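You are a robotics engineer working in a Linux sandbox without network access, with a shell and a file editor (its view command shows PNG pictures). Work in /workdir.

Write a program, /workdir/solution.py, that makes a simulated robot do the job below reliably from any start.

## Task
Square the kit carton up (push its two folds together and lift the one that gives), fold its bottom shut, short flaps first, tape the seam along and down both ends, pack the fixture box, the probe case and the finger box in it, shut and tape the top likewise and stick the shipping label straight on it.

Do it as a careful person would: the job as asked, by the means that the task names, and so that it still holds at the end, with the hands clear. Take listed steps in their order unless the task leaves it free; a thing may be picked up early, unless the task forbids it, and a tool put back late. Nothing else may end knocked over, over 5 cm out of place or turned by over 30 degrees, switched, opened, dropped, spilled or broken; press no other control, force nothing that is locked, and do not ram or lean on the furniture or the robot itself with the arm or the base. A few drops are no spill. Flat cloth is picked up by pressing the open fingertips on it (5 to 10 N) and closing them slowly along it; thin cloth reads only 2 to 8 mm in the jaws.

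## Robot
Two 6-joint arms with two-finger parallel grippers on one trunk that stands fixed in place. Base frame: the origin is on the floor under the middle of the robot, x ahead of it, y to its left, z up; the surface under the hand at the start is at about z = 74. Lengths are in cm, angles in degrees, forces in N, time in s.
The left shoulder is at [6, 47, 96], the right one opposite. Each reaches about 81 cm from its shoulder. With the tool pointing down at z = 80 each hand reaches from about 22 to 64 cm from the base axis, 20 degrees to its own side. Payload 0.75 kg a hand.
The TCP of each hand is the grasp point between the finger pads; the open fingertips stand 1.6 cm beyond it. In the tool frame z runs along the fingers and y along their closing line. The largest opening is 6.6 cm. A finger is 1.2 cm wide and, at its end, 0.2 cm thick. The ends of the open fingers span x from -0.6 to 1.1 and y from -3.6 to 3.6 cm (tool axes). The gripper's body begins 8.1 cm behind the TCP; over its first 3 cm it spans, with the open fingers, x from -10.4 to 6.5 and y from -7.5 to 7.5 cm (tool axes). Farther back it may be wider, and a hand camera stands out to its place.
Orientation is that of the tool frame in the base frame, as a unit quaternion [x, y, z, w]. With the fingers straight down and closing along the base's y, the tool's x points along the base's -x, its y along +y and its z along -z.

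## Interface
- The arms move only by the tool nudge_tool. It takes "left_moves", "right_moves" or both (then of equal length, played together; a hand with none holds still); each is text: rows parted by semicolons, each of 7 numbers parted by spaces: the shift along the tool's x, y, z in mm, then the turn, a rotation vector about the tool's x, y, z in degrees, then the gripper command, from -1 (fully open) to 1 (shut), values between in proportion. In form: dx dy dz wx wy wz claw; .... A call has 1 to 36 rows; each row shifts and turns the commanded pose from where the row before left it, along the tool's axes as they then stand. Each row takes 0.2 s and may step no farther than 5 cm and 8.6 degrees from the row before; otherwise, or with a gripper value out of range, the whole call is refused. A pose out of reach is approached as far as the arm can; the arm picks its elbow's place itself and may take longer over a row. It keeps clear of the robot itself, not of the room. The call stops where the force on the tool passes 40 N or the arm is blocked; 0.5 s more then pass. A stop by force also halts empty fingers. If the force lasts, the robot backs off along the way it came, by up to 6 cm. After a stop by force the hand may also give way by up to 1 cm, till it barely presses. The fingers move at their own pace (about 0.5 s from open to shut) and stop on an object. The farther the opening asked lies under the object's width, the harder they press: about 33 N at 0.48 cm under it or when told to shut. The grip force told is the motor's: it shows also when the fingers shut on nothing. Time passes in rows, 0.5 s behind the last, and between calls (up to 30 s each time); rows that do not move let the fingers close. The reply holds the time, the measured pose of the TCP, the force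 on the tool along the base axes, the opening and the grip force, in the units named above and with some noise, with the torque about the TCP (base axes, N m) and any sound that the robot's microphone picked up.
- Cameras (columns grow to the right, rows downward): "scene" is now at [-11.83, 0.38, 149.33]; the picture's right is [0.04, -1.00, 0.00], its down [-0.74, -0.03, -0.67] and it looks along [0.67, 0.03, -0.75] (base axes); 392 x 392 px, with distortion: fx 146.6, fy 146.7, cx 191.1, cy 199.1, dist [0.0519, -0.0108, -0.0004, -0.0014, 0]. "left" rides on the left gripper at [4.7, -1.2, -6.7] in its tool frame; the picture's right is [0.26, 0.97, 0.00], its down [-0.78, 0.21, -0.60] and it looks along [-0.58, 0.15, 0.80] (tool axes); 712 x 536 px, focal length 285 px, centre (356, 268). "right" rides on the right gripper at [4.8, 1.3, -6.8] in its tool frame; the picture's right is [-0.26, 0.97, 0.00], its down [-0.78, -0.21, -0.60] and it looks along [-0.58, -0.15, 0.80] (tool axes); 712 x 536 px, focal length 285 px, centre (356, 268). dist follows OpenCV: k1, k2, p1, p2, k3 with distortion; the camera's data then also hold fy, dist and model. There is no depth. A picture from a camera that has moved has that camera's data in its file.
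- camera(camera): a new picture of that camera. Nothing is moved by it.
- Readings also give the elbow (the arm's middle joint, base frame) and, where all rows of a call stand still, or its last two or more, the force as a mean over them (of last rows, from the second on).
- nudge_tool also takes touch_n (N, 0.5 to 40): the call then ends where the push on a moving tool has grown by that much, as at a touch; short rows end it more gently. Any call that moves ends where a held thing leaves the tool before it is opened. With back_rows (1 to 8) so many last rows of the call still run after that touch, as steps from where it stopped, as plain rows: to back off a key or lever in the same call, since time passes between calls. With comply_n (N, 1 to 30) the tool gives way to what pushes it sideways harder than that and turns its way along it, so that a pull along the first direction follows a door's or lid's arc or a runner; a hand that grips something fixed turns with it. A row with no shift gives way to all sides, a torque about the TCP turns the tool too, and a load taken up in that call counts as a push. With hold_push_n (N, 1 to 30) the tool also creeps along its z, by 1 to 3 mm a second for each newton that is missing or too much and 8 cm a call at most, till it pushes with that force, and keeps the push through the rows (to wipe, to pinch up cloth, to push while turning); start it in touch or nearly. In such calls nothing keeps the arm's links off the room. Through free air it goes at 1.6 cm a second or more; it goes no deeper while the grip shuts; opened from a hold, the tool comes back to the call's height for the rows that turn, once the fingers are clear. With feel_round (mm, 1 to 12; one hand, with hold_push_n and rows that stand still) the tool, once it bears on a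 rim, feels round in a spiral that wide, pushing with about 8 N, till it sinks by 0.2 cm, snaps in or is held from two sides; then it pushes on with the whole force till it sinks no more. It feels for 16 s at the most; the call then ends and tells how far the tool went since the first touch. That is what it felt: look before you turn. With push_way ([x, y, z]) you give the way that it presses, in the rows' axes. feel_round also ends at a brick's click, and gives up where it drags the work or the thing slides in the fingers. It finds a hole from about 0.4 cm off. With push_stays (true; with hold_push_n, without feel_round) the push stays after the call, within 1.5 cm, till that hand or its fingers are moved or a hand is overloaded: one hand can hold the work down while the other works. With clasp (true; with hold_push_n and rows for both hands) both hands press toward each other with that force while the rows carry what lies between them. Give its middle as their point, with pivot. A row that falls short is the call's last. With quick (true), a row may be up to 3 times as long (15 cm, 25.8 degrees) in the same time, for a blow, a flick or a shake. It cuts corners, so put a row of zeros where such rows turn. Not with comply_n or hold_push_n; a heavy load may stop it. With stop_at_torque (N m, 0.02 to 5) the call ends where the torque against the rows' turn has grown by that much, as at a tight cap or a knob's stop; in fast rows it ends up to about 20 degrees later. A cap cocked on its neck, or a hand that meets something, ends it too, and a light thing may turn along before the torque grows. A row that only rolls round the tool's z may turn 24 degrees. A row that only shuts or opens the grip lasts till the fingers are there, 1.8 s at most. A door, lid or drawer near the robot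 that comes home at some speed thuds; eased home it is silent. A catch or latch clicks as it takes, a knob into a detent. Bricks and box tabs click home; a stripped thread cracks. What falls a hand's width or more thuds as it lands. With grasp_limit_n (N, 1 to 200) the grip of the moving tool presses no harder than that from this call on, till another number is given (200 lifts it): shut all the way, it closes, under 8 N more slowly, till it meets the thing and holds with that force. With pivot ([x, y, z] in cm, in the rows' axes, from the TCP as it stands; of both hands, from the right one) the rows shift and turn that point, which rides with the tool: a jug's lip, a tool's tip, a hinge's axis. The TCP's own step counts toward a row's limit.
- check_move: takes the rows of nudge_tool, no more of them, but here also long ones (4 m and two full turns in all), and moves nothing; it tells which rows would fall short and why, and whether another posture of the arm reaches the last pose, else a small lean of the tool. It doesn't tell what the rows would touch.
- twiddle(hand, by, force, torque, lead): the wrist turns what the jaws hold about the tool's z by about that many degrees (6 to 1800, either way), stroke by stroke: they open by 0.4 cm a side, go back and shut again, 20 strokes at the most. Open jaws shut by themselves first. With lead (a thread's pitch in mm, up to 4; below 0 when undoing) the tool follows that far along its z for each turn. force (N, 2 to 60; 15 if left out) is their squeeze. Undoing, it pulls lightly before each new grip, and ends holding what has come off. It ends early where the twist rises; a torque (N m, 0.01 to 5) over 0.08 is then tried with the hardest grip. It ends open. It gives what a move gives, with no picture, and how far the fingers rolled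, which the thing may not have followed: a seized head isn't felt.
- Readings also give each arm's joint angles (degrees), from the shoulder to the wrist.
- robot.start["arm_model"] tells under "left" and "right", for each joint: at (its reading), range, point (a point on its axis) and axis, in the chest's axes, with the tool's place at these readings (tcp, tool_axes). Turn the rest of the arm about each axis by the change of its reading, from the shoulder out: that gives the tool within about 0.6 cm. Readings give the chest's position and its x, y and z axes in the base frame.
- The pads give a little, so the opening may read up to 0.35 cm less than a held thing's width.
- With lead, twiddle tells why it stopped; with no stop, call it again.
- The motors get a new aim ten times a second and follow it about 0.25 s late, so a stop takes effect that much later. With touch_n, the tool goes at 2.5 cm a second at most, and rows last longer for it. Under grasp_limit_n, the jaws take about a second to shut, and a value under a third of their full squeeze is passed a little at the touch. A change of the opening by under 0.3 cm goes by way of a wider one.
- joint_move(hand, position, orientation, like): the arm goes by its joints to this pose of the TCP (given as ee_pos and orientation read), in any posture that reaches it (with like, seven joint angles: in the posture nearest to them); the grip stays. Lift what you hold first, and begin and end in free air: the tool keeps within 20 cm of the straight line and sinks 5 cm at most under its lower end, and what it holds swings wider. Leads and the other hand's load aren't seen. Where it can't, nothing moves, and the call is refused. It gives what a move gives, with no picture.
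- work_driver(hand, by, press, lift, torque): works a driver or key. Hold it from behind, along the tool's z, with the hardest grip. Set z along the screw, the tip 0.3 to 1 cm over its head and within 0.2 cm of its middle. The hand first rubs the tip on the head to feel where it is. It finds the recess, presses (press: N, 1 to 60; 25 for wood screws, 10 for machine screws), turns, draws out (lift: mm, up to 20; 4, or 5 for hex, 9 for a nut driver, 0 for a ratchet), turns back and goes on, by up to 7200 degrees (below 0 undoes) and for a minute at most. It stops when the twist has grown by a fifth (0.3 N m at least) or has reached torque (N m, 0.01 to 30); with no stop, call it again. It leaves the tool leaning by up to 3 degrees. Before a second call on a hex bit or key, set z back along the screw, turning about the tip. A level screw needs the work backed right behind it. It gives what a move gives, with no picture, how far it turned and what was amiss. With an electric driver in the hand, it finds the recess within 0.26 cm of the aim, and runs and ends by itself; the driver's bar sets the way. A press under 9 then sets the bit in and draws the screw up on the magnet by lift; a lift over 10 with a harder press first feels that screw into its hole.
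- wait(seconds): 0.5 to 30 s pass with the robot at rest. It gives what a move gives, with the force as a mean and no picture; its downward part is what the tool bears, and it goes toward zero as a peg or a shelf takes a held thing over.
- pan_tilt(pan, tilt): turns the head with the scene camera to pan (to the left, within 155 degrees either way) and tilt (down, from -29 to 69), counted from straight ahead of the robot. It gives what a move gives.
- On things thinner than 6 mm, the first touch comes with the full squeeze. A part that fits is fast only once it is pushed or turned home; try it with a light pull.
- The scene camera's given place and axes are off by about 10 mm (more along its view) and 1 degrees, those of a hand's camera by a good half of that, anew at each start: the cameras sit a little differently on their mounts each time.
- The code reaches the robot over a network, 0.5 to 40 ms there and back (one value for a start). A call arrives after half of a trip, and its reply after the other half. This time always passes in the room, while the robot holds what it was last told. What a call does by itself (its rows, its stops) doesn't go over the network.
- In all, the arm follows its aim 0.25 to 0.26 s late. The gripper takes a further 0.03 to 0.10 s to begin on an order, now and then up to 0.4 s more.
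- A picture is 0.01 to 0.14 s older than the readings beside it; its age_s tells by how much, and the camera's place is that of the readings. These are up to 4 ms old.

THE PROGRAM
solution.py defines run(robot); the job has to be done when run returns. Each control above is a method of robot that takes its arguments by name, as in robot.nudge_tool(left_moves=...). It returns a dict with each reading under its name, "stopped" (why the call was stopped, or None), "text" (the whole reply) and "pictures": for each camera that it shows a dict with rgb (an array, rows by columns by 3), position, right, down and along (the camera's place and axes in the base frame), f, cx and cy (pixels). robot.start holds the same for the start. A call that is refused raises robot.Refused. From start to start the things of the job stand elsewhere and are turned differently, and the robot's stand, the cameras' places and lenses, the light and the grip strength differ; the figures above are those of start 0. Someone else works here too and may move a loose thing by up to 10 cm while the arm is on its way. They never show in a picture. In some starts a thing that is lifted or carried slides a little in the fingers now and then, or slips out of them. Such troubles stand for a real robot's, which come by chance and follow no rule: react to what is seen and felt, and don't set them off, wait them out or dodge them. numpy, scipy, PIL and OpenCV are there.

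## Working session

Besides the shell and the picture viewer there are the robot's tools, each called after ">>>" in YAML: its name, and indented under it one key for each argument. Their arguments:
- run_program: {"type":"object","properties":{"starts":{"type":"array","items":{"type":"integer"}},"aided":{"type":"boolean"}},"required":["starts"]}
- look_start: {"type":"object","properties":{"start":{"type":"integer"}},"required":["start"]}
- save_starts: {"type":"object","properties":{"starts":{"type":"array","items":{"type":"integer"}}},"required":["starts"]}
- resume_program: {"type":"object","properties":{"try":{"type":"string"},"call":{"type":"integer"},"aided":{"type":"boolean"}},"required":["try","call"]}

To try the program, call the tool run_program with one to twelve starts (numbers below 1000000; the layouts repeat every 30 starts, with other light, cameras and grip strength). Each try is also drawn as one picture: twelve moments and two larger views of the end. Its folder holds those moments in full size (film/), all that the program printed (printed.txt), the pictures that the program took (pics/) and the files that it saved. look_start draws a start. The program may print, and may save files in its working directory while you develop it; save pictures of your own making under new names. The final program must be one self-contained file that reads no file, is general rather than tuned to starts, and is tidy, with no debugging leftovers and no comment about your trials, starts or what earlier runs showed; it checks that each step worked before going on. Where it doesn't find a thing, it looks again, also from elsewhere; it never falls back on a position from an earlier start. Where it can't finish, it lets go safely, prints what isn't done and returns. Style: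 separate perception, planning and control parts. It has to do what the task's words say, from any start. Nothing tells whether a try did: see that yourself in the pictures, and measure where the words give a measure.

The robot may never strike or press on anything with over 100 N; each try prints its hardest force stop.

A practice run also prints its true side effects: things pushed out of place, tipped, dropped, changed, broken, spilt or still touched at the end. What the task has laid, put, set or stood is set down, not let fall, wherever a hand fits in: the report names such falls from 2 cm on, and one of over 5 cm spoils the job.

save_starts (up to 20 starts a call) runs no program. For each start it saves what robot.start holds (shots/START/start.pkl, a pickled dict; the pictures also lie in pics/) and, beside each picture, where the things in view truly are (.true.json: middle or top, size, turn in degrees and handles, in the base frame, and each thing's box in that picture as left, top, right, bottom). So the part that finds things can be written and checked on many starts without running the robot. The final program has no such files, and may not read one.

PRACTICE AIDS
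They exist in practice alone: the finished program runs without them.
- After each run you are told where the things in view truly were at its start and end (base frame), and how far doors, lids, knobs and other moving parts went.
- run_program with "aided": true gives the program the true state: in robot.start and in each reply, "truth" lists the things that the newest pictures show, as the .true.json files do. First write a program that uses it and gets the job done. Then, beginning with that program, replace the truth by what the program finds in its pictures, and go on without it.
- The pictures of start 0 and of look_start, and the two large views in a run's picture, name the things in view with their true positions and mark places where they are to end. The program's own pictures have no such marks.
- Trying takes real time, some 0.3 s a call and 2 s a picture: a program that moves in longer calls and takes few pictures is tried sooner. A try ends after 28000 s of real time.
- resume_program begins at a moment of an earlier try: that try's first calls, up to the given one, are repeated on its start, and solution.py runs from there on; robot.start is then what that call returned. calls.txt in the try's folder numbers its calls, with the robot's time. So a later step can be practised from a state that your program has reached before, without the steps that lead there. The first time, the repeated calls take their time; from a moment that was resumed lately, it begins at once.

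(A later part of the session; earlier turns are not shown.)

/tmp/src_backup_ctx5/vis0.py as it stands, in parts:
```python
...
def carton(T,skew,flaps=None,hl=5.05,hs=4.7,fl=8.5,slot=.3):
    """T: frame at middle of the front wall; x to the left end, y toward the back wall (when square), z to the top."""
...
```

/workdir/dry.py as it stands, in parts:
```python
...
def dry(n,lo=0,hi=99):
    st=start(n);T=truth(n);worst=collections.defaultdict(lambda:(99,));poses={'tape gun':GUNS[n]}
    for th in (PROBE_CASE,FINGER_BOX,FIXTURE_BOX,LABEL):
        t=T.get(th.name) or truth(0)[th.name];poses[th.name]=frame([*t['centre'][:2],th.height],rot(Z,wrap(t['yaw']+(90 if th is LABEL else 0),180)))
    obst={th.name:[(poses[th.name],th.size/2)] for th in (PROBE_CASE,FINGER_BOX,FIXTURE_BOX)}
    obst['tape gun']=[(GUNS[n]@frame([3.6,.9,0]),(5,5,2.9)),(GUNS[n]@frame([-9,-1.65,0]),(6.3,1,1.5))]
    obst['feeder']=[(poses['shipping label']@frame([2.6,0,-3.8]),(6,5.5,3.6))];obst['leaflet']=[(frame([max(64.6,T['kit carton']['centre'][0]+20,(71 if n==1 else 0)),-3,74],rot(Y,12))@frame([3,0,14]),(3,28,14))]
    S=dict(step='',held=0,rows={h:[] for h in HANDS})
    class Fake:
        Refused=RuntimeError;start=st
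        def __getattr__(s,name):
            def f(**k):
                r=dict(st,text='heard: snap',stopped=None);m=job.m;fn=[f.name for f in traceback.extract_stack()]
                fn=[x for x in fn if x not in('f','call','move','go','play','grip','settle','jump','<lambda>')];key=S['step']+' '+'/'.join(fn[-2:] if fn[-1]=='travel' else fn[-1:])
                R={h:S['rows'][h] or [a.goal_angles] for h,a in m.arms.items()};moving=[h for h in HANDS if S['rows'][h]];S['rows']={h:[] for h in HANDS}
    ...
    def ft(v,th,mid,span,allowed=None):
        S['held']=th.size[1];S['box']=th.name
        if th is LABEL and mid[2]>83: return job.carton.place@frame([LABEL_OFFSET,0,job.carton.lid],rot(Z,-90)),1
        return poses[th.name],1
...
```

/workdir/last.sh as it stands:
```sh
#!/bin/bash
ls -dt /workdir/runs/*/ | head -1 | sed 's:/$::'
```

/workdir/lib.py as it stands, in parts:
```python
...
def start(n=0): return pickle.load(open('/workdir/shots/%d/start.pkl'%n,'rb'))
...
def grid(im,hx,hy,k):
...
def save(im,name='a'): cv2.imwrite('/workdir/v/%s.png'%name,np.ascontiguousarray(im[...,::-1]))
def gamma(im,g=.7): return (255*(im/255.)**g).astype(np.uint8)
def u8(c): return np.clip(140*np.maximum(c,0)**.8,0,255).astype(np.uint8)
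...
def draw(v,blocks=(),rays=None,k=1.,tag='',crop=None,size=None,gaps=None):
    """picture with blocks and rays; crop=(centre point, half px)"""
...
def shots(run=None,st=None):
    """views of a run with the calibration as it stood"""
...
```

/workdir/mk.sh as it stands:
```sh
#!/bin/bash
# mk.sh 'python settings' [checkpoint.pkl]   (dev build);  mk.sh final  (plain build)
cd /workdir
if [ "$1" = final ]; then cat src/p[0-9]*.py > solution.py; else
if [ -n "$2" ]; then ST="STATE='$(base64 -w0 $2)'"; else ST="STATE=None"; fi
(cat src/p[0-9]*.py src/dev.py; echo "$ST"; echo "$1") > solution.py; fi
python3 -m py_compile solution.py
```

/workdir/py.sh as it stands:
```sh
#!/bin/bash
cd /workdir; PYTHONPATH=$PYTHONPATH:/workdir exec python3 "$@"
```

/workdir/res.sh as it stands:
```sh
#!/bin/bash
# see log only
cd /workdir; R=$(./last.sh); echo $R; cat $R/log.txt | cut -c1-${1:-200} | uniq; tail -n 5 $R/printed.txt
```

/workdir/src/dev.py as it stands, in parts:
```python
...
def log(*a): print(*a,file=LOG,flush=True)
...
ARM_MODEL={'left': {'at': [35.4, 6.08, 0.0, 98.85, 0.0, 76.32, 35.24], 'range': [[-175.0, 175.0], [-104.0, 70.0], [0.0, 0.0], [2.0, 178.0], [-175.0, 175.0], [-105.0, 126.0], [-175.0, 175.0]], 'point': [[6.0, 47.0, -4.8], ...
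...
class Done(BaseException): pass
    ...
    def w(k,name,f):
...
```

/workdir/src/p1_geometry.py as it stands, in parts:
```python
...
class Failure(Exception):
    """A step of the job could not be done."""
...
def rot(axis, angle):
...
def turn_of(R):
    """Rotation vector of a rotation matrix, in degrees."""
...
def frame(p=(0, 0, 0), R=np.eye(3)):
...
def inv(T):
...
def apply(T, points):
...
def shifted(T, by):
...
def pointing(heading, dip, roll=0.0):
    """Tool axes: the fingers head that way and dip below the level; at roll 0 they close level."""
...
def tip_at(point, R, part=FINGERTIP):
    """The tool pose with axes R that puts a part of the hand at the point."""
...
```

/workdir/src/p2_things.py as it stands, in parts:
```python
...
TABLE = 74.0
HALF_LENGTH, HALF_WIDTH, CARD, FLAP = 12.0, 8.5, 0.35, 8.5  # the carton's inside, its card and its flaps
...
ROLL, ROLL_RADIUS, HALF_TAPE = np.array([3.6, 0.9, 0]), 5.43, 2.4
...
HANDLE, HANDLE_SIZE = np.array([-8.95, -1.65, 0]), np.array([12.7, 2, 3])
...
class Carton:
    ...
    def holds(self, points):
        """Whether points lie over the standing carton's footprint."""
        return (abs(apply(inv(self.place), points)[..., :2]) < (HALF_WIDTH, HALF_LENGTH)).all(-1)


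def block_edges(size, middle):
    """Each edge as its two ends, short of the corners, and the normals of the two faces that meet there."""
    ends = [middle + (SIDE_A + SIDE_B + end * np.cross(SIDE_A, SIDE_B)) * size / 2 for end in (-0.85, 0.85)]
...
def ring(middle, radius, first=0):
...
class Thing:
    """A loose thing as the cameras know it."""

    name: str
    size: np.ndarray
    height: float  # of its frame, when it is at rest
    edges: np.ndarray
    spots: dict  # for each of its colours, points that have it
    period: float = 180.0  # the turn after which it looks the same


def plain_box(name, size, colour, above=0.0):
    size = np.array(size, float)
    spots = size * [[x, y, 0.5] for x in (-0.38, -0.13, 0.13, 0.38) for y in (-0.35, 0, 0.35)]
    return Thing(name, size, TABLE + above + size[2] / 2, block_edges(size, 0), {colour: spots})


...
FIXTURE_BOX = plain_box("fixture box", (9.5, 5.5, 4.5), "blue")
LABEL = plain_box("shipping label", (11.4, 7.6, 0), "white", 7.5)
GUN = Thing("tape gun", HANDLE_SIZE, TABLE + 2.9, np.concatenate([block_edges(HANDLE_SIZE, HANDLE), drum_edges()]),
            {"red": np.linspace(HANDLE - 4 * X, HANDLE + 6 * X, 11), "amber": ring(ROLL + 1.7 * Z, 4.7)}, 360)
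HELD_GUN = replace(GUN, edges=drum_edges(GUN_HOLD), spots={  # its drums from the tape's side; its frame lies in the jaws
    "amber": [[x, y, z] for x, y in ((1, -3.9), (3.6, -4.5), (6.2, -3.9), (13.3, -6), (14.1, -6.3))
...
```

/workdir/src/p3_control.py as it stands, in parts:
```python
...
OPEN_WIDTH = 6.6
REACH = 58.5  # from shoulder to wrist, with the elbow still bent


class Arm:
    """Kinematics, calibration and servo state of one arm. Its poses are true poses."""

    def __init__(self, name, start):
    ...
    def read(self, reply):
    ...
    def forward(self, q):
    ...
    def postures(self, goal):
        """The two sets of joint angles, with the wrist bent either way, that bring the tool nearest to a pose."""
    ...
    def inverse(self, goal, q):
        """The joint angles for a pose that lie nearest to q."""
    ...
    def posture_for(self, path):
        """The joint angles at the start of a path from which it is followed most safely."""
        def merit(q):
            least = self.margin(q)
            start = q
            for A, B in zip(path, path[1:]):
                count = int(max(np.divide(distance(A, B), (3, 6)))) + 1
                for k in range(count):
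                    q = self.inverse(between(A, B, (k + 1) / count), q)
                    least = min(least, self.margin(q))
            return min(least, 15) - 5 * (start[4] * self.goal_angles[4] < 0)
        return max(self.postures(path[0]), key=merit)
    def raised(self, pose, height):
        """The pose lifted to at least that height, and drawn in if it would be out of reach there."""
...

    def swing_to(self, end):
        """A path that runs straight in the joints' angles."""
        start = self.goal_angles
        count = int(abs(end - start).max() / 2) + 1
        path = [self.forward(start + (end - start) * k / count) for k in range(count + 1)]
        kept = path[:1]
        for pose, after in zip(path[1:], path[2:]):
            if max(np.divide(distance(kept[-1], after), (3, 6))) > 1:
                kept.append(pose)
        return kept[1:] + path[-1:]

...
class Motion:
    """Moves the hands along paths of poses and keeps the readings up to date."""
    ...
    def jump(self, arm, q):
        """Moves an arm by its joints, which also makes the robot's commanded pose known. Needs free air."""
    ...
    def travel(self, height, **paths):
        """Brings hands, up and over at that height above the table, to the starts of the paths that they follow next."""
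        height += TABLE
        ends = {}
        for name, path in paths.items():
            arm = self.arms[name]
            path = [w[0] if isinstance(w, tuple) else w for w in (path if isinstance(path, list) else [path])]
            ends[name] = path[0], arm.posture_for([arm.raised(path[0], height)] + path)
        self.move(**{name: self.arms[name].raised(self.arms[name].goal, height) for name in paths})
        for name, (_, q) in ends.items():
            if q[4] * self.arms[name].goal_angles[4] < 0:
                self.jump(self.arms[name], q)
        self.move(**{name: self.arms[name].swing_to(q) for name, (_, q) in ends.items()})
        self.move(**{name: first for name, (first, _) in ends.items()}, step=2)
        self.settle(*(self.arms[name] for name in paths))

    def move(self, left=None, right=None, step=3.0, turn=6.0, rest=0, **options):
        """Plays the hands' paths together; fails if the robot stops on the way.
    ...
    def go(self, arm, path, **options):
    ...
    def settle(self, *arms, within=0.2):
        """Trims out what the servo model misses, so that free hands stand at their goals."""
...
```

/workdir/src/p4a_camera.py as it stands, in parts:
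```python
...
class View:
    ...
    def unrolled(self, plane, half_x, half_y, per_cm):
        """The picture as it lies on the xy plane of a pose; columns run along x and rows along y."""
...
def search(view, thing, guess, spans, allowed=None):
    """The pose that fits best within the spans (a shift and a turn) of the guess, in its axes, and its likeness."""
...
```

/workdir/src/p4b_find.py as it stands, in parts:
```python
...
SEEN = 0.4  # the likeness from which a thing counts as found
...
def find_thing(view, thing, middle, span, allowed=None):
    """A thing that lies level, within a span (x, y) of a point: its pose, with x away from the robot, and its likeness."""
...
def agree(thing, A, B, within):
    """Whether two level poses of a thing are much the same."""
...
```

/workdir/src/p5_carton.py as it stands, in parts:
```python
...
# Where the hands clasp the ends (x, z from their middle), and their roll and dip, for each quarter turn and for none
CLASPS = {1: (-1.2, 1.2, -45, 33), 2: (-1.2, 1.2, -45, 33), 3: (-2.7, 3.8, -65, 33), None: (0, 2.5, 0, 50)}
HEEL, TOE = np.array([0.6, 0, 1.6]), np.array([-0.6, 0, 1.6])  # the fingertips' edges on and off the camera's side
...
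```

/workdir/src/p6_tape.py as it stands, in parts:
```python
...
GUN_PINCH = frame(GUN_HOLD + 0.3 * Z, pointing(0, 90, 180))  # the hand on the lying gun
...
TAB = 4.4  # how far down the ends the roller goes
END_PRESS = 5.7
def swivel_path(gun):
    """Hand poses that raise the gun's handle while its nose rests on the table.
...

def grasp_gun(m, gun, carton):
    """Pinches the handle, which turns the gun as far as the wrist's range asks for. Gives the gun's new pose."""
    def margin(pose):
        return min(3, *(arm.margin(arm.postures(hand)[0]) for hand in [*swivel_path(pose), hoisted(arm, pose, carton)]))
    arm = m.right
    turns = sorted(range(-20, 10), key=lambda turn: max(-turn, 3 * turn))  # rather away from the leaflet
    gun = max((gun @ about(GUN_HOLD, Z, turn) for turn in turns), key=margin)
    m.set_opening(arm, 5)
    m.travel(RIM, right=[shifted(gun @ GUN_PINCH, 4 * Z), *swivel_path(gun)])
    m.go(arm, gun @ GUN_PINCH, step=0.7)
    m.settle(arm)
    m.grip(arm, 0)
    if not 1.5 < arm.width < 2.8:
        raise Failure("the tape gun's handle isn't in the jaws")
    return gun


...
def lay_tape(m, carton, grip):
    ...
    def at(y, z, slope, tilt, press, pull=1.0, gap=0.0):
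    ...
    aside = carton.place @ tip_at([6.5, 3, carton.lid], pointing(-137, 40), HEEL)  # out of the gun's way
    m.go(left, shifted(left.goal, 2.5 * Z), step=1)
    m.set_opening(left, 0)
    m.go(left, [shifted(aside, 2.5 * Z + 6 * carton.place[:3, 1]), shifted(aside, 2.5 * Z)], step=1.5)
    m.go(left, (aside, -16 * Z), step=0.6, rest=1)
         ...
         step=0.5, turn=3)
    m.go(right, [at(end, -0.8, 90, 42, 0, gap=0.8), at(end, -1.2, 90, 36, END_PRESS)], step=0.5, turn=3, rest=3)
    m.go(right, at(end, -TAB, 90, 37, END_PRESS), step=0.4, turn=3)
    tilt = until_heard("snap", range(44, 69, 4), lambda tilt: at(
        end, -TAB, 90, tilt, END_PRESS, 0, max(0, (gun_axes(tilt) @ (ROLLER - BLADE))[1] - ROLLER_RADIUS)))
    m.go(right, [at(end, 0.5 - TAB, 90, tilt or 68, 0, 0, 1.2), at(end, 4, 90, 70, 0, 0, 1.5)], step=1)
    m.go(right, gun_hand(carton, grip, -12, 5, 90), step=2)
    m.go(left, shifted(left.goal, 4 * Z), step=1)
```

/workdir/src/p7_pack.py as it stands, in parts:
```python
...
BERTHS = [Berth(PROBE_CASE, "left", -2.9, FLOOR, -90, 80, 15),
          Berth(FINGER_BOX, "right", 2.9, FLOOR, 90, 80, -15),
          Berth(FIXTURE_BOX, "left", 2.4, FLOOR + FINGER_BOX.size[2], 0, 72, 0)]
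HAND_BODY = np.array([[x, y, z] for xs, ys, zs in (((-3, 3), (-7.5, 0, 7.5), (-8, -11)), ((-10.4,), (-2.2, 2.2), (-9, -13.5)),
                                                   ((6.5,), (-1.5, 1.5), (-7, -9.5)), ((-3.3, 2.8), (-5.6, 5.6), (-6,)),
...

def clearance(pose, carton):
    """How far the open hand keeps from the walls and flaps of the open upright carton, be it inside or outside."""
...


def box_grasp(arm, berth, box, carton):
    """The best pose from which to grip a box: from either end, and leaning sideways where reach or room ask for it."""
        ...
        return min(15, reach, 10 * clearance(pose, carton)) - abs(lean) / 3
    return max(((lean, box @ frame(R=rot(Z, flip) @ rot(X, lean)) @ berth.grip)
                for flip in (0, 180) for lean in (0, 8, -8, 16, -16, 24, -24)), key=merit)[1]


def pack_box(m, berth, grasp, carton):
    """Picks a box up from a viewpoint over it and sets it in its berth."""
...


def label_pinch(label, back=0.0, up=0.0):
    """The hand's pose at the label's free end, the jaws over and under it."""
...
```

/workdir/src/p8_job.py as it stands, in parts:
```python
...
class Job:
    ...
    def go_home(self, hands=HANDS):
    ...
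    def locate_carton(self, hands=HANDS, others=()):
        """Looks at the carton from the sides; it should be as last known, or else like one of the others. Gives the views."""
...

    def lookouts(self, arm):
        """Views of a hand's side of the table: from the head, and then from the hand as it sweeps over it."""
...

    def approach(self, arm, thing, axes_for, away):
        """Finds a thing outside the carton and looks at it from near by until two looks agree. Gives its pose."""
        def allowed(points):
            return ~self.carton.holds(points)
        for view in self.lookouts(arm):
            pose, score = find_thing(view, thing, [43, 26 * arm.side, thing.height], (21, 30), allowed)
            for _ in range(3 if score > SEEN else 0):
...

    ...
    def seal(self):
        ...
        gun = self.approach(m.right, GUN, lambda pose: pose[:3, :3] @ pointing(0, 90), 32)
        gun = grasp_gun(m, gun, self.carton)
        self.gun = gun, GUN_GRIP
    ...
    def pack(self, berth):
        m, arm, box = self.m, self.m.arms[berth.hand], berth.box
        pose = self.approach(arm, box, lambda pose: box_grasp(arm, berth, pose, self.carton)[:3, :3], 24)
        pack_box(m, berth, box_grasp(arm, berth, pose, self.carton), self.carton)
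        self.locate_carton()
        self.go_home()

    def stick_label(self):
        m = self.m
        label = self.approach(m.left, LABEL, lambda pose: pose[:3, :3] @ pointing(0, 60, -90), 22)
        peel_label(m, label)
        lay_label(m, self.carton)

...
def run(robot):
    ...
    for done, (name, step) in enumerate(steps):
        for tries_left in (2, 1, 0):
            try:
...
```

View /workdir/v/a.png

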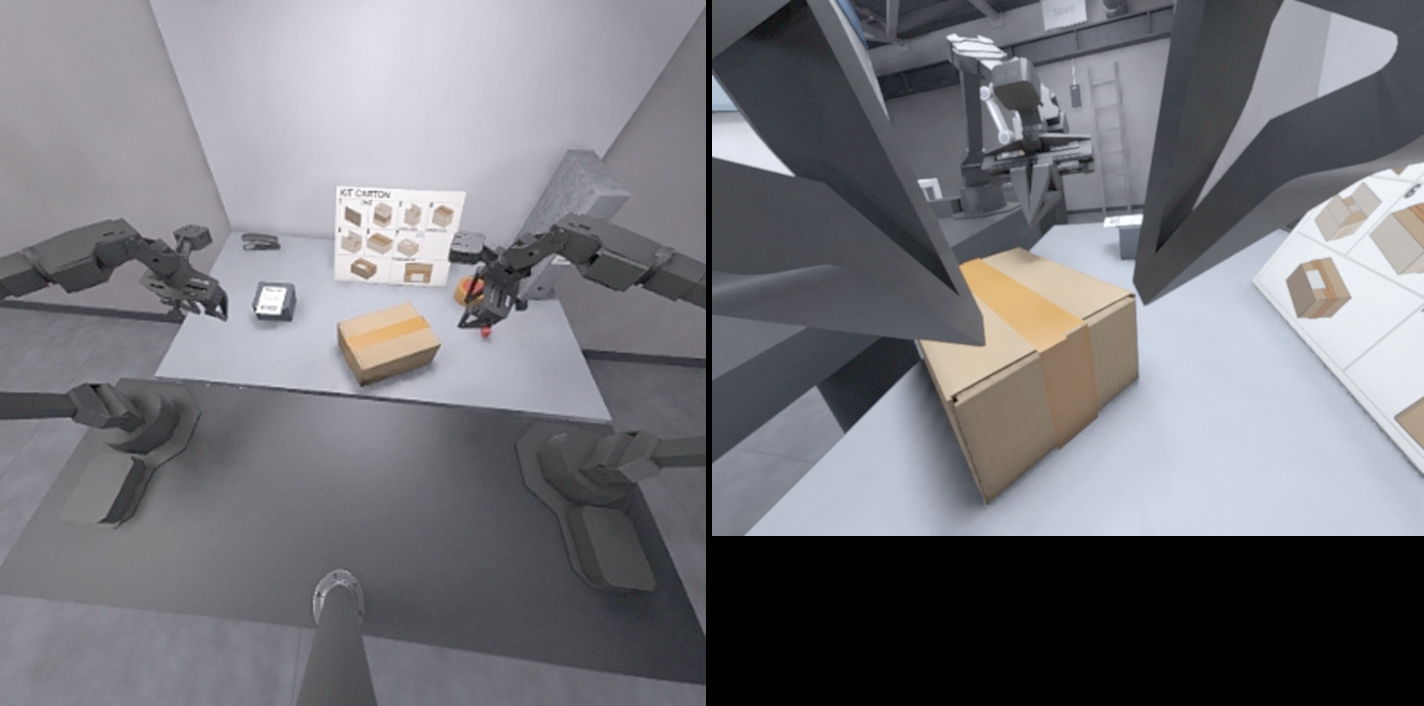

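```bash
cd /workdir && cat > v/x2.py <<'E'
def run(robot):
    m=Motion(robot);a=m.left
    def chk(T):
        s=inv(a.sent)@T
        r=robot.check_move(left_moves=' '.join('%.2f'%v for v in [*10*s[:3,3],*turn_of(s[:3,:3]),-1]))
        return r['text']
    first=True
    for post in (0,1):
      for head in (0,-25,25):
        L=frame([56,30,81.5],rot(Z,head))
        q=a.postures(L@tip_at([-6,0,14],pointing(0,40,-90)))[post]
        try: m.jump(a,np.clip(q,a.limits[:,0]+6,a.limits[:,1]-6))
        except Failure as e: log('jump',e);continue
        for dip in (22,30,38):
          for up in (0,4):
            o=''
            for x in range(50,32,-2):
                T=frame([x,30,81.5+up],rot(Z,head))@tip_at([0,0,0],pointing(0,dip,-90))
                t=chk(T)
                if first: log(t);first=False
                o+='B' if 'body' in t else ('x' if 'short' in t else '.')
                if o[-1]=='B' and o.count('B')==1: w=(T[:3,3]-a.hand_length*T[:3,2]).round(1);qq=a.postures(T)[post].round()
                if o[-2:]=='BB': break
            log(post,head,dip,up,o,*((w,qq) if 'B' in o else ()))
E
./mk.sh "$(cat v/x2.py)"
```

```text
(no output)
```

>>> run_program:
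  starts: [1]

```text
start 1: the program ran to its end; ended at 30 s after 330 calls; force stops 0; side effects: none; picture: runs/070_start1/film.png
truly, at the start (base frame, cm): kit carton middle [43.0, 3.5, 74.2], turned -90.0 degrees; fixture box middle [30.1, 26.3, 76.2], turned 98.0 degrees; kit carton inside top [38.5, 3.5, 82.8], turned -90.0 degrees; probe case middle [63.9, 19.1, 75.4], turned -93.0 degrees; finger box middle [35.7, -32.4, 75.7], turned -115.0 degrees; shipping label middle [50.7, 30.0, 81.5], turned -88.0 degrees; kit carton back bottom flap middle [33.6, -13.5, 75.2], turned to 0.0 degrees (shut 90.0, open 0.0); kit carton back wall middle [43.0, -13.5, 75.2], turned to 178.0 degrees (shut 90.0, open 0.0); label feeder middle [53.3, 30.1, 77.7], turned -88.0 degrees; kit carton left wall middle [43.0, 7.0, 74.9], turned to 2.0 degrees (shut 90.0, open 0.0); kit carton left bottom flap middle [34.0, 7.0, 74.9], turned to 0.0 degrees (shut 90.0, open 0.0); kit carton front bottom flap middle [33.6, 3.5, 74.2], turned to 0.0 degrees (shut 90.0, open 0.0); kit carton left top flap middle [52.0, 7.0, 74.9], turned to 0.0 degrees (shut 90.0, open 0.0); kit carton back top flap middle [52.4, -13.5, 75.2], turned to 0.0 degrees (shut 90.0, open 0.0); kit carton front top flap middle [52.4, 3.5, 74.2], turned to 0.0 degrees (shut 90.0, open 0.0)
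truly, at the end (base frame, cm): kit carton middle [43.0, 3.5, 74.2], turned -90.0 degrees; fixture box middle [30.1, 26.3, 76.2], turned 98.0 degrees; kit carton inside top [38.5, 3.5, 82.8], turned -90.0 degrees; probe case middle [63.9, 19.1, 75.4], turned -93.0 degrees; finger box middle [35.7, -32.4, 75.7], turned -115.0 degrees; shipping label middle [50.7, 30.0, 81.5], turned -88.0 degrees; label feeder middle [53.3, 30.1, 77.7], turned -88.0 degrees; kit carton back bottom flap middle [33.6, -13.5, 75.2], turned to 0.0 degrees (shut 90.0, open 0.0); kit carton back wall middle [43.0, -13.5, 75.2], turned to 178.0 degrees (shut 90.0, open 0.0); kit carton front bottom flap middle [33.6, 3.5, 74.2], turned to 0.0 degrees (shut 90.0, open 0.0); kit carton left top flap middle [52.0, 7.0, 74.9], turned to 0.0 degrees (shut 90.0, open 0.0); kit carton left wall middle [43.0, 7.0, 74.9], turned to 2.0 degrees (shut 90.0, open 0.0); kit carton left bottom flap middle [34.0, 7.0, 74.9], turned to 0.0 degrees (shut 90.0, open 0.0); kit carton back top flap middle [52.4, -13.5, 75.2], turned to 0.0 degrees (shut 90.0, open 0.0); kit carton front top flap middle [52.4, 3.5, 74.2], turned to 0.0 degrees (shut 90.0, open 0.0)
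truly, parts that move: kit carton back bottom flap turns from 90 (shut) to 0 (open) degrees: 0 at the start, 0 to 0 on the way, 0 at the end; kit carton back wall turns from 90 (shut) to 0 (open) degrees: 178 at the start, 178 to 178 on the way, 178 at the end; kit carton left wall turns from 90 (shut) to 0 (open) degrees: 2 at the start, 2 to 2 on the way, 2 at the end; kit carton left bottom flap turns from 90 (shut) to 0 (open) degrees: 0 at the start, 0 to 0 on the way, 0 at the end; kit carton front bottom flap turns from 90 (shut) to 0 (open) degrees: 0 at the start, 0 to 0 on the way, 0 at the end; kit carton left top flap turns from 90 (shut) to 0 (open) degrees: 0 at the start, 0 to 0 on the way, 0 at the end; kit carton back top flap turns from 90 (shut) to 0 (open) degrees: 0 at the start, 0 to 0 on the way, 0 at the end; kit carton front top flap turns from 90 (shut) to 0 (open) degrees: 0 at the start, 0 to 0 on the way, 0 at the end
```

```bash
cd /workdir && ./res.sh 200
```

```text
/workdir/runs/070_start1
left hand would fall short: row 1 (row 1: joint 6 at its end (1 is at the shoulder); short by 14.5 cm and 17.0 degrees; another posture of the arm reaches the last pose)
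0 0 22 0 xxxxxxxxx
0 0 22 4 xxxxxxxxx
0 0 30 0 xxxxxxxxx
0 0 30 4 xxxxxxxxx
0 0 38 0 xxxxxxxxx
0 0 38 4 xxxxxxxxx
0 -25 22 0 ...xxxxxx
0 -25 22 4 ...xxxxxx
0 -25 30 0 ...xxxxxx
0 -25 30 4 ....xxxxx
0 -25 38 0 ....xxxxx
0 -25 38 4 ....xxxxx
0 25 22 0 .........
0 25 22 4 .........
0 25 30 0 .........
0 25 30 4 .........
0 25 38 0 .........
0 25 38 4 .........
1 0 22 0 .........
1 0 22 4 .........
1 0 30 0 .........
1 0 30 4 .........
1 0 38 0 .........
1 0 38 4 .........
1 -25 22 0 xxxxxxxxx
1 -25 22 4 xxxxxxxxx
1 -25 30 0 xxxxxxxxx
1 -25 30 4 xxxxxxxxx
1 -25 38 0 xxxxxxxxx
1 -25 38 4 xxxxxxxxx
1 25 22 0 .........
1 25 22 4 .........
1 25 30 0 .........
1 25 30 4 .........
1 25 38 0 .........
1 25 38 4 .........
```

```bash
cd /workdir && cat > v/x2.py <<'E'
def run(robot):
    robot.start['arm_model']=ARM_MODEL
    m=Motion(robot);a=m.left
    log(a.motors,a.reading[:3,3],robot.start['left_elbow'],m.right.motors,m.right.reading[:3,3]);log(robot.start['text'][-600:])
    def chk(T):
        s=inv(a.sent)@T
        r=robot.check_move(left_moves=' '.join('%.2f'%v for v in [*10*s[:3,3],*turn_of(s[:3,:3]),-1]))
        return r['text']
    m.go(a,shifted(a.goal,6*Z));m.jump(a,a.angles)
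    for post in (0,1):
        L=frame([51.7,29.7,81.5],rot(Z,1))
        q=a.postures(label_pinch(L,3,10))[post]
        try: m.jump(a,q)
        except Failure as e: log('jump',e);continue
        log(post,a.motors)
        for dip in (22,30,38):
            for back,up in ((0,0),(3,0),(6,0),(10,3),(12,8)):
                T=L@tip_at([-4.5-back,0,up],pointing(0,dip,-90))
                log(dip,back,up,(T[:3,3]-a.hand_length*T[:3,2]).round(1),a.postures(T)[post].round(),chk(T)[20:150])
E
./mk.sh "$(cat v/x2.py)"
```

```text
(no output)
```

>>> resume_program:
  try: "069_start1"
  call: 554

```text
start 1: the program ran to its end; ended at 983 s after 34 calls; force stops 0; side effects: none; picture: runs/071_start1/film.png
truly, at the start (base frame, cm): kit carton middle [43.0, 3.5, 74.2], turned -90.0 degrees; fixture box middle [30.1, 26.3, 76.2], turned 98.0 degrees; kit carton inside top [38.5, 3.5, 82.8], turned -90.0 degrees; probe case middle [63.9, 19.1, 75.4], turned -93.0 degrees; finger box middle [35.7, -32.4, 75.7], turned -115.0 degrees; shipping label middle [50.7, 30.0, 81.5], turned -88.0 degrees; kit carton back bottom flap middle [33.6, -13.5, 75.2], turned to 0.0 degrees (shut 90.0, open 0.0); kit carton back wall middle [43.0, -13.5, 75.2], turned to 178.0 degrees (shut 90.0, open 0.0); label feeder middle [53.3, 30.1, 77.7], turned -88.0 degrees; kit carton left wall middle [43.0, 7.0, 74.9], turned to 2.0 degrees (shut 90.0, open 0.0); kit carton left bottom flap middle [34.0, 7.0, 74.9], turned to 0.0 degrees (shut 90.0, open 0.0); kit carton front bottom flap middle [33.6, 3.5, 74.2], turned to 0.0 degrees (shut 90.0, open 0.0); kit carton left top flap middle [52.0, 7.0, 74.9], turned to 0.0 degrees (shut 90.0, open 0.0); kit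 carton back top flap middle [52.4, -13.5, 75.2], turned to 0.0 degrees (shut 90.0, open 0.0); kit carton front top flap middle [52.4, 3.5, 74.2], turned to 0.0 degrees (shut 90.0, open 0.0)
truly, at the end (base frame, cm): kit carton middle [46.6, -3.5, 79.2], turned -63.0 degrees; kit carton inside top [38.9, -7.4, 74.8], turned -63.0 degrees; probe case middle [35.5, -9.6, 76.1], turned -68.0 degrees; shipping label middle [50.7, 30.0, 81.5], turned -88.0 degrees; label feeder middle [53.3, 30.1, 77.7], turned -88.0 degrees; kit carton back top flap middle [35.3, -10.0, 84.3], turned to 90.0 degrees (shut 90.0, open 0.0); kit carton right top flap middle [42.5, -14.8, 83.8], turned to 91.0 degrees (shut 90.0, open 0.0); kit carton back wall middle [31.4, -11.9, 79.2], turned to 92.3 degrees (shut 90.0, open 0.0); kit carton left wall middle [33.5, 3.1, 79.2], turned to 87.7 degrees (shut 90.0, open 0.0); kit carton front top flap middle [42.8, -5.5, 84.3], turned to 90.3 degrees (shut 90.0, open 0.0); kit carton left top flap middle [35.6, -0.6, 83.9], turned to 90.2 degrees (shut 90.0, open 0.0); kit carton right wall middle [44.5, -18.6, 79.2], turned to 87.7 degrees (shut 90.0, open 0.0); kit carton back bottom flap middle [35.3, -10.0, 74.2], turned to 90.0 degrees (shut 90.0, open 0.0); kit carton left bottom flap middle [35.6, -0.6, 74.5], turned to 89.7 degrees (shut 90.0, open 0.0); kit carton right bottom flap middle [42.5, -14.8, 74.5], turned to 89.7 degrees (shut 90.0, open 0.0); kit carton front bottom flap middle [42.8, -5.5, 74.2], turned to 90.0 degrees (shut 90.0, open 0.0)
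truly, parts that move: kit carton back bottom flap turns from 90 (shut) to 0 (open) degrees: 0 at the start, 0 to 90.1 on the way, 90 at the end; kit carton back wall turns from 90 (shut) to 0 (open) degrees: 178 at the start, 92.3 to 178 on the way, 92.3 at the end; kit carton left wall turns from 90 (shut) to 0 (open) degrees: 2 at the start, 2 to 87.7 on the way, 87.7 at the end; kit carton left bottom flap turns from 90 (shut) to 0 (open) degrees: 0 at the start, 0 to 89.9 on the way, 89.7 at the end; kit carton front bottom flap turns from 90 (shut) to 0 (open) degrees: 0 at the start, 0 to 90.2 on the way, 90 at the end; kit carton left top flap turns from 90 (shut) to 0 (open) degrees: 0 at the start, 0 to 172 on the way, 90.2 at the end; kit carton back top flap turns from 90 (shut) to 0 (open) degrees: 0 at the start, -14.4 to 90.3 on the way, 90 at the end; kit carton front top flap turns from 90 (shut) to 0 (open) degrees: 0 at the start, -15.1 to 90.3 on the way, 90.3 at the end
```

```bash
cd /workdir && ./res.sh 200
```

```text
/workdir/runs/071_start1
[ 47.2  28.5 132.1 -52.3  68.6 -67.8] [31.22 41.44 80.57] [19.33, 32.78, 119.04] [ 47.9 -12.  105.4   2.1  69.3 -24.2] [ 29.28 -20.23 105.73]
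ched as far as the arm can: row 12 (row 12: the arm would meet the robot's body; short by 0.0 cm and 6.0 degrees)
right_ee_pos: [29.28, -20.23, 105.73]
right_orientation: [-0.578, 0.802, 0.048, 0.143]
right_force: [1.4, 1.0, 0.0]
right_torque: [0.02, 0.0, 0.02]
right_gripper_width: 6.58
right_grasp_force: 0.1
right_joint angles: [47.9, -12.0, 0.0, 105.4, 2.1, 69.3, -24.2]
right_elbow: [5.8, -47.32, 126.59]
left joints allow a turn about the tool's z of: [0.0, -240.0]
chest position: [-0.02, -0.0, 95.99]
chest axes: [[1.0, 0.0, 0.0], [0.0, 1.0, 0.0], [0.0, 0.0, 1.0]]
head pan, tilt: [4.8, 56.1]
0 [  44.5    7.6  140.8 -118.4   48.7 -119.7]
22 0 0 [27.2 29.3 89.6] [  40.   31.  135. -134.   58. -101.] h
22 3 0 [24.2 29.2 89.6] [  44.   30.  140. -131.   61.  -98.] h
22 6 0 [21.2 29.2 89.6] [  50.   29.  144. -127.   64.  -96.] h
22 10 3 [17.2 29.1 92.6] [  58.   20.  150. -117.   63. -100.] h
22 12 8 [15.2 29.1 97.6] [  63.    5.  152. -106.   60. -113.] h
30 0 0 [28.5 29.3 92.3] [  38.   26.  134. -130.   46. -108.] h
30 3 0 [25.5 29.2 92.3] [  42.   24.  139. -128.   49. -106.] h
30 6 0 [22.5 29.2 92.3] [  47.   23.  143. -124.   51. -103.] h
30 10 3 [18.5 29.1 95.3] [  55.   13.  149. -113.   51. -109.] h
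30 12 8 [ 16.5  29.1 100.3] [  60.   -1.  150.  -98.   50. -126.] h
38 0 0 [30.2 29.3 94.8] [  36.   22.  132. -121.   34. -119.] h
38 3 0 [27.2 29.3 94.8] [  40.   20.  137. -120.   37. -116.] h
38 6 0 [24.2 29.2 94.8] [  44.   18.  141. -118.   39. -114.] h
38 10 3 [20.2 29.2 97.8] [  51.    8.  147. -105.   40. -122.] h
38 12 8 [ 18.2  29.1 102.8] [  56.   -5.  147.  -87.   41. -141.] h
1 [ 44.    6.5 141.5  61.5 -48.2  59.5]
22 0 0 [27.2 29.3 89.6] [ 40.  31. 135.  46. -58.  79.] h
22 3 0 [24.2 29.2 89.6] [ 44.  30. 140.  49. -61.  82.] h
22 6 0 [21.2 29.2 89.6] [ 50.  29. 144.  53. -64.  84.] h
22 10 3 [17.2 29.1 92.6] [ 58.  20. 150.  63. -63.  80.] h
22 12 8 [15.2 29.1 97.6] [ 63.   5. 152.  74. -60.  67.] h
30 0 0 [28.5 29.3 92.3] [ 38.  26. 134.  50. -46.  72.] h
30 3 0 [25.5 29.2 92.3] [ 42.  24. 139.  52. -49.  74.] h
30 6 0 [22.5 29.2 92.3] [ 47.  23. 143.  56. -51.  77.] h
30 10 3 [18.5 29.1 95.3] [ 55.  13. 149.  67. -51.  71.] h
30 12 8 [ 16.5  29.1 100.3] [ 60.  -1. 150.  82. -50.  54.] h
38 0 0 [30.2 29.3 94.8] [ 36.  22. 132.  59. -34.  61.] h
38 3 0 [27.2 29.3 94.8] [ 40.  20. 137.  60. -37.  64.] h
38 6 0 [24.2 29.2 94.8] [ 44.  18. 141.  62. -39.  66.] h
38 10 3 [20.2 29.2 97.8] [ 51.   8. 147.  75. -40.  58.] h
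38 12 8 [ 18.2  29.1 102.8] [ 56.  -5. 147.  93. -41.  39.] h
```

```bash
cd /workdir && python3 - <<'E'
import re
def sub(p,a,b,n=1):
    s=open(p).read();assert a in s,(p,a);open(p,'w').write(s.replace(a,b) if n==0 else s.replace(a,b,n))
# hand shape to control
s=open('src/p7_pack.py').read();i=s.index('HAND_BODY =');j=s.index('def clearance')
open('src/p7_pack.py','w').write(s[:i]+'\n\n'+s[j:])
sub('src/p3_control.py','''REACH = 58.5  # from shoulder to wrist, with the elbow still bent
''','''REACH = 58.5  # from shoulder to wrist, with the elbow still bent
HAND_BODY = np.array([[x, y, z] for xs, ys, zs in (  # points on the open hand: its rail, two cameras and fingers
    ((-3, 0, 3), (-7.5, -3.7, 0, 3.7, 7.5), (-8, -11)), ((-10.4, -6), (-2.2, 2.2), (-9, -13.5)),
    ((6.5,), (-1.5, 1.5), (-7, -9.5)), ((-3.3, 2.8), (-5.6, 5.6), (-6,)), ((-1.7, 1.5), (-4.4, 4.4), (-2,)),
    ((0,), (-3.6, 3.6), (1.6,))) for x in xs for y in ys for z in zs])
''')
sub('src/p3_control.py','''    def swing_to(self, end):''','''    def crossing(self, path, height):
        """A pose over the present one, and joint angles over a path's start, between which the hand keeps its height."""
        for level in height + np.arange(0, 24, 3):
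            up = self.raised(self.goal, level)
            start, end = self.inverse(up, self.goal_angles), self.posture_for([self.raised(path[0], level)] + path)
            if start[4] * end[4] < 0:
                if level > height + 5:  # a move by the joints may sink that far
                    break
            elif min(apply(self.forward(q), HAND_BODY)[:, 2].min() for q in np.linspace(start, end, 11)) > height - 4.5:
                break
        return up, end

    def swing_to(self, end):''')
s=open('src/p3_control.py').read();i=s.index('        height += TABLE\n');j=s.index('        self.settle(*(self.arms[name] for name in paths))')
s=s[:i]+'''        firsts, ups, ends = {}, {}, {}
        for name, path in paths.items():
            path = [w[0] if isinstance(w, tuple) else w for w in (path if isinstance(path, list) else [path])]
            firsts[name], (ups[name], ends[name]) = path[0], self.arms[name].crossing(path, TABLE + height)
        self.move(**ups)
        for name, q in ends.items():
            if q[4] * self.arms[name].goal_angles[4] < 0:
                self.jump(self.arms[name], q)
        self.move(**{name: self.arms[name].swing_to(q) for name, q in ends.items()})
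        self.move(**firsts, step=2)
'''+s[j:]
s=s.replace('''            return min(least, 15) - 5 * (start[4] * self.goal_angles[4] < 0)''','''            return min(least, 15) - 4 * (start[4] * self.goal_angles[4] < 0) - abs(start - self.goal_angles).max() / 50''')
open('src/p3_control.py','w').write(s)
# things: bulk
sub('src/p2_things.py','''    spots: dict  # for each of its colours, points that have it
''','''    spots: dict  # for each of its colours, points that have it
    blocks: list  # the room that it takes up: middles and half sizes
''')
sub('src/p2_things.py','''{colour: spots})
''','''{colour: spots}, [(0 * size, size / 2)])
''')
sub('src/p2_things.py','''LABEL = plain_box("shipping label", (11.4, 7.6, 0), "white", 7.5)''','''LABEL = replace(plain_box("shipping label", (11.4, 7.6, 0), "white", 7.5), blocks=[((2.6, 0, -3.75), (5.9, 6, 3.75))])''')
sub('src/p2_things.py','''"amber": ring(ROLL + 1.7 * Z, 4.7)}, 360)''','''"amber": ring(ROLL + 1.7 * Z, 4.7)},
            [(HANDLE, HANDLE_SIZE / 2), (ROLL, (5, 5, 2.9))], 360)''')
# pack
s=open('src/p7_pack.py').read();i=s.index('def box_grasp');j=s.index('    return max(((lean, box')
s=s[:i]+'''def gap(pose, obstacles):
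    """How far the open hand keeps from the nearest of some things, each given with its pose."""
    return min(((abs(apply(inv(place) @ pose, HAND_BODY) - middle) - halves).max(1).min()
                for thing, place in obstacles for middle, halves in thing.blocks), default=np.inf)


def box_grasp(arm, berth, box, carton, obstacles):
    """The best pose from which to grip a box: from either end, and leaning sideways where reach or room ask for it."""
    def merit(choice):
        lean, pose = choice
        reach = max(min(arm.margin(q), arm.margin(arm.inverse(shifted(pose, 7 * Z), q))) * (1 if q[4] > 0 else 0.3)
                    for q in arm.postures(pose))
        return min(15, reach, 10 * clearance(pose, carton), 10 * gap(pose, obstacles)) - abs(lean) / 3
'''+s[j:]
s=s.replace('def pack_box(m, berth, grasp, carton):','def pack_box(m, berth, grasp, carton, ready):').replace('''    m.settle(arm)
    m.go(arm, grasp, step=0.8)''','''    m.settle(arm)
    ready()
    m.go(arm, grasp, step=0.8)''')
open('src/p7_pack.py','w').write(s)
sub('src/p6_tape.py','def grasp_gun(m, gun, carton):','def grasp_gun(m, gun, carton, ready):')
sub('src/p6_tape.py','''*swivel_path(gun)])
    m.go(arm, gun @ GUN_PINCH''','''*swivel_path(gun)])
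    ready()
    m.go(arm, gun @ GUN_PINCH''')
sub('src/p6_tape.py','at(end, -TAB, 90, 37, END_PRESS)','at(end, 0.2 - TAB, 90, 37, END_PRESS)')
sub('src/p6_tape.py','end, -TAB, 90, tilt, END_PRESS','end, 0.5 - TAB, 90, tilt, END_PRESS')
sub('src/p6_tape.py','at(end, 0.5 - TAB, 90, tilt or 68','at(end, 1 - TAB, 90, tilt or 68')
sub('src/p5_carton.py','None: (0, 2.5, 0, 50)','None: (0, 2.5, 0, 68)')
sub('src/p8_job.py','''    def lookouts(self, arm):''','''    def confirm(self, arm, thing, pose):
        """Makes sure, with the hand about to take it, that a thing hasn't been moved."""
        seen, score = search(self.sight.view(arm.name), thing, pose, [2.5, 2.5, 0, 0, 0, 10])
        if score < SEEN / 2 or not agree(thing, seen, pose, 1):
            raise Failure(f"the {thing.name} has been moved")

    def surroundings(self, things):
        """Those of the things that the head sees outside the carton, each with its pose."""
        view = self.sight.view("scene")
        found = [(thing, *find_thing(view, thing, [45, 0, thing.height], (24, 52), self.carton.spares)) for thing in things]
        return [(thing, pose) for thing, pose, score in found if score > SEEN]

    def lookouts(self, arm):''')
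sub('src/p8_job.py','''        def allowed(points):
            return ~self.carton.holds(points)
''','')
sub('src/p8_job.py',', allowed)',', self.carton.spares)',0)
sub('src/p2_things.py','''< (HALF_WIDTH, HALF_LENGTH)).all(-1)
''','''< (HALF_WIDTH, HALF_LENGTH)).all(-1)

    def spares(self, points):
        return ~self.holds(points)
''')
sub('src/p8_job.py','''        gun = grasp_gun(m, gun, self.carton)''','''        gun = grasp_gun(m, gun, self.carton, lambda: self.confirm(m.right, GUN, gun))''')
sub('src/p8_job.py','''        pose = self.approach(arm, box, lambda pose: box_grasp(arm, berth, pose, self.carton)[:3, :3], 24)
        pack_box(m, berth, box_grasp(arm, berth, pose, self.carton), self.carton)
        self.locate_carton()
        self.go_home()
''','''        self.go_home()
        obstacles = self.surroundings([LABEL, GUN] + [later.box for later in BERTHS[BERTHS.index(berth) + 1:]])
        pose = self.approach(arm, box, lambda pose: box_grasp(arm, berth, pose, self.carton, obstacles)[:3, :3], 24)
        pack_box(m, berth, box_grasp(arm, berth, pose, self.carton, obstacles), self.carton, lambda: self.confirm(arm, box, pose))
        search(self.sight.view(arm.name), box, self.carton.place @ berth.rest, [2, 2, 1, 0, 0, 12])
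        self.locate_carton()
''')
sub('src/p8_job.py','pointing(0, 60, -90), 22)','pointing(0, 90), 24)')
sub('src/p8_job.py','(2, 1, 0)','(3, 2, 1, 0)')
# dry
sub('dry.py',"(6,5.5,3.6))];","(5.9,6,3.75))];obst['deck']=[(frame([0,0,78.3]),(21,70,5))];")
sub('dry.py',"        S['held']=th.size[1];S['box']=th.name\n","        if span[1]==52: return poses[th.name],1\n        S['held']=th.size[1];S['box']=th.name\n")
E
cp v/guns.pkl /tmp/guns.pkl; export OMP_NUM_THREADS=1; time ./py.sh dry.py 'range(30)' 4 16
```

```text
4 fold_long_flaps/travel l carton | 0:1.3 1:1.3 2:1.3 3:1.3 4:1.3 5:1.3 (30) part [ 6. -1. -7.] at [ 34.   3. 101.]
4 grasp_gun r finger box | 12:0.4 (1) part [-1. -3.  2.] at [ 43. -45.  76.]
4 raise_gun r finger box | 12:1.5 (1) part [-2. -1. -1.] at [ 42. -47.  78.]
4 raise_gun r leaflet | 20:-2.7 9:-1.7 2:-0.6 23:-0.6 4:-0.5 26:-0.4 (8) part [14.  1. 15.] at [ 69. -28.  82.]
4 return_gun r finger box | 12:0.4 (1) part [-1. -3.  2.] at [ 43. -45.  76.]
4 return_gun r leaflet | 20:-2.7 9:-1.9 26:-1.8 2:-1.0 4:-0.9 23:-0.9 (11) part [14.  1. 15.] at [ 70. -27.  83.]
6 carry l feeder | 1:-0.5 14:-0.1 25:0.8 (3) part [ 3.  8. -8.] at [49. 24. 81.]
6 carry r tape gun | 25:0.4 20:0.5 21:1.1 (3) part [ 3. -8. -8.] at [ 48. -29.  80.]
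8 pack_box l feeder | 1:0.3 27:1.2 (2) part [ 3. -6. -6.] at [56. 24. 82.]
8 pack_box l fixture box | 15:1.2 (1) part [ 1. -4. -1.] at [45. 31. 78.]
8 pack_box l margin | 1:-4.4 (1) [ 23  79  11   9  87 -71]
8 pack_box/travel l margin | 1:-1.9 (1) [ 23  71  11   9  94 -69]
9 pack_box r deck | 25:-1.8 14:0.6 27:0.6 2:1.4 16:1.4 (5) part [ 2. -5. -4.] at [ 19. -27.  80.]
9 pack_box r tape gun | 11:-0.6 12:0.9 (2) part [-2. -4. -1.] at [ 38. -32.  78.]
10 approach/travel l carton | 14:1.4 (1) part [ 2. -5. -4.] at [37. 13. 93.]
10 pack_box l deck | 25:-1.3 24:-0.7 11:1.1 1:1.3 (4) part [ 6. -2. -7.] at [18. 33. 82.]
12 fold_long_flaps/travel l carton | 0:1.3 1:1.3 2:1.3 3:1.3 4:1.3 5:1.3 (30) part [ 6. -2. -7.] at [35.  4. 92.]
12 raise_gun r leaflet | 20:-2.5 9:-1.9 23:-0.6 2:-0.5 4:-0.4 26:-0.2 (8) part [14.  1. 15.] at [ 69. -28.  81.]
12 return_gun r leaflet | 20:-2.7 9:-2.0 26:-1.8 2:-1.0 4:-0.9 23:-0.9 (11) part [14.  1. 15.] at [ 70. -27.  83.]
14 lay_label/travel l margin | 15:0.7 (1) [  55   24   76  -69   79 -174]
14 peel_label l deck | 1:-0.0 (1) part [ -3.   8. -11.] at [21. 32. 83.]
15 locate_carton/travel l margin | 0:-4.8 2:-4.8 8:-4.8 11:-4.8 13:-4.8 14:-4.8 (12) [  46   -4  111 -105  -28  185]
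real	2m35.187s
user	4m51.975s
sys	0m0.726s
```

```bash
cd /workdir && cat > v/s3.py <<'E'
from lib import *
V=shots('runs/069_start1')
v=[v for v in V if v.n==543][0]
ims=[grid(u8(2*v.unrolled(frame([14,0,z]),16,60,6)),16,60,6) for z in (83.3,)]
w=[v for v in V if v.n==509][0]
im=draw(w,[(frame([0,0,81.3]),(x,70,2)) for x in (18,)]);ims.append(gamma(im,.6))
V=[v for v in V if v.n in(402,)]
ims+=[gamma(draw(v,[(frame([0,0,81.3]),(18,70,2))]),.6) for v in V]
a=np.hstack([ims[0],np.vstack([cv2.resize(i,(480,361)) for i in ims[1:]])[:721]]);save(a)
E
./py.sh v/s3.py
```

```text
(no output)
```

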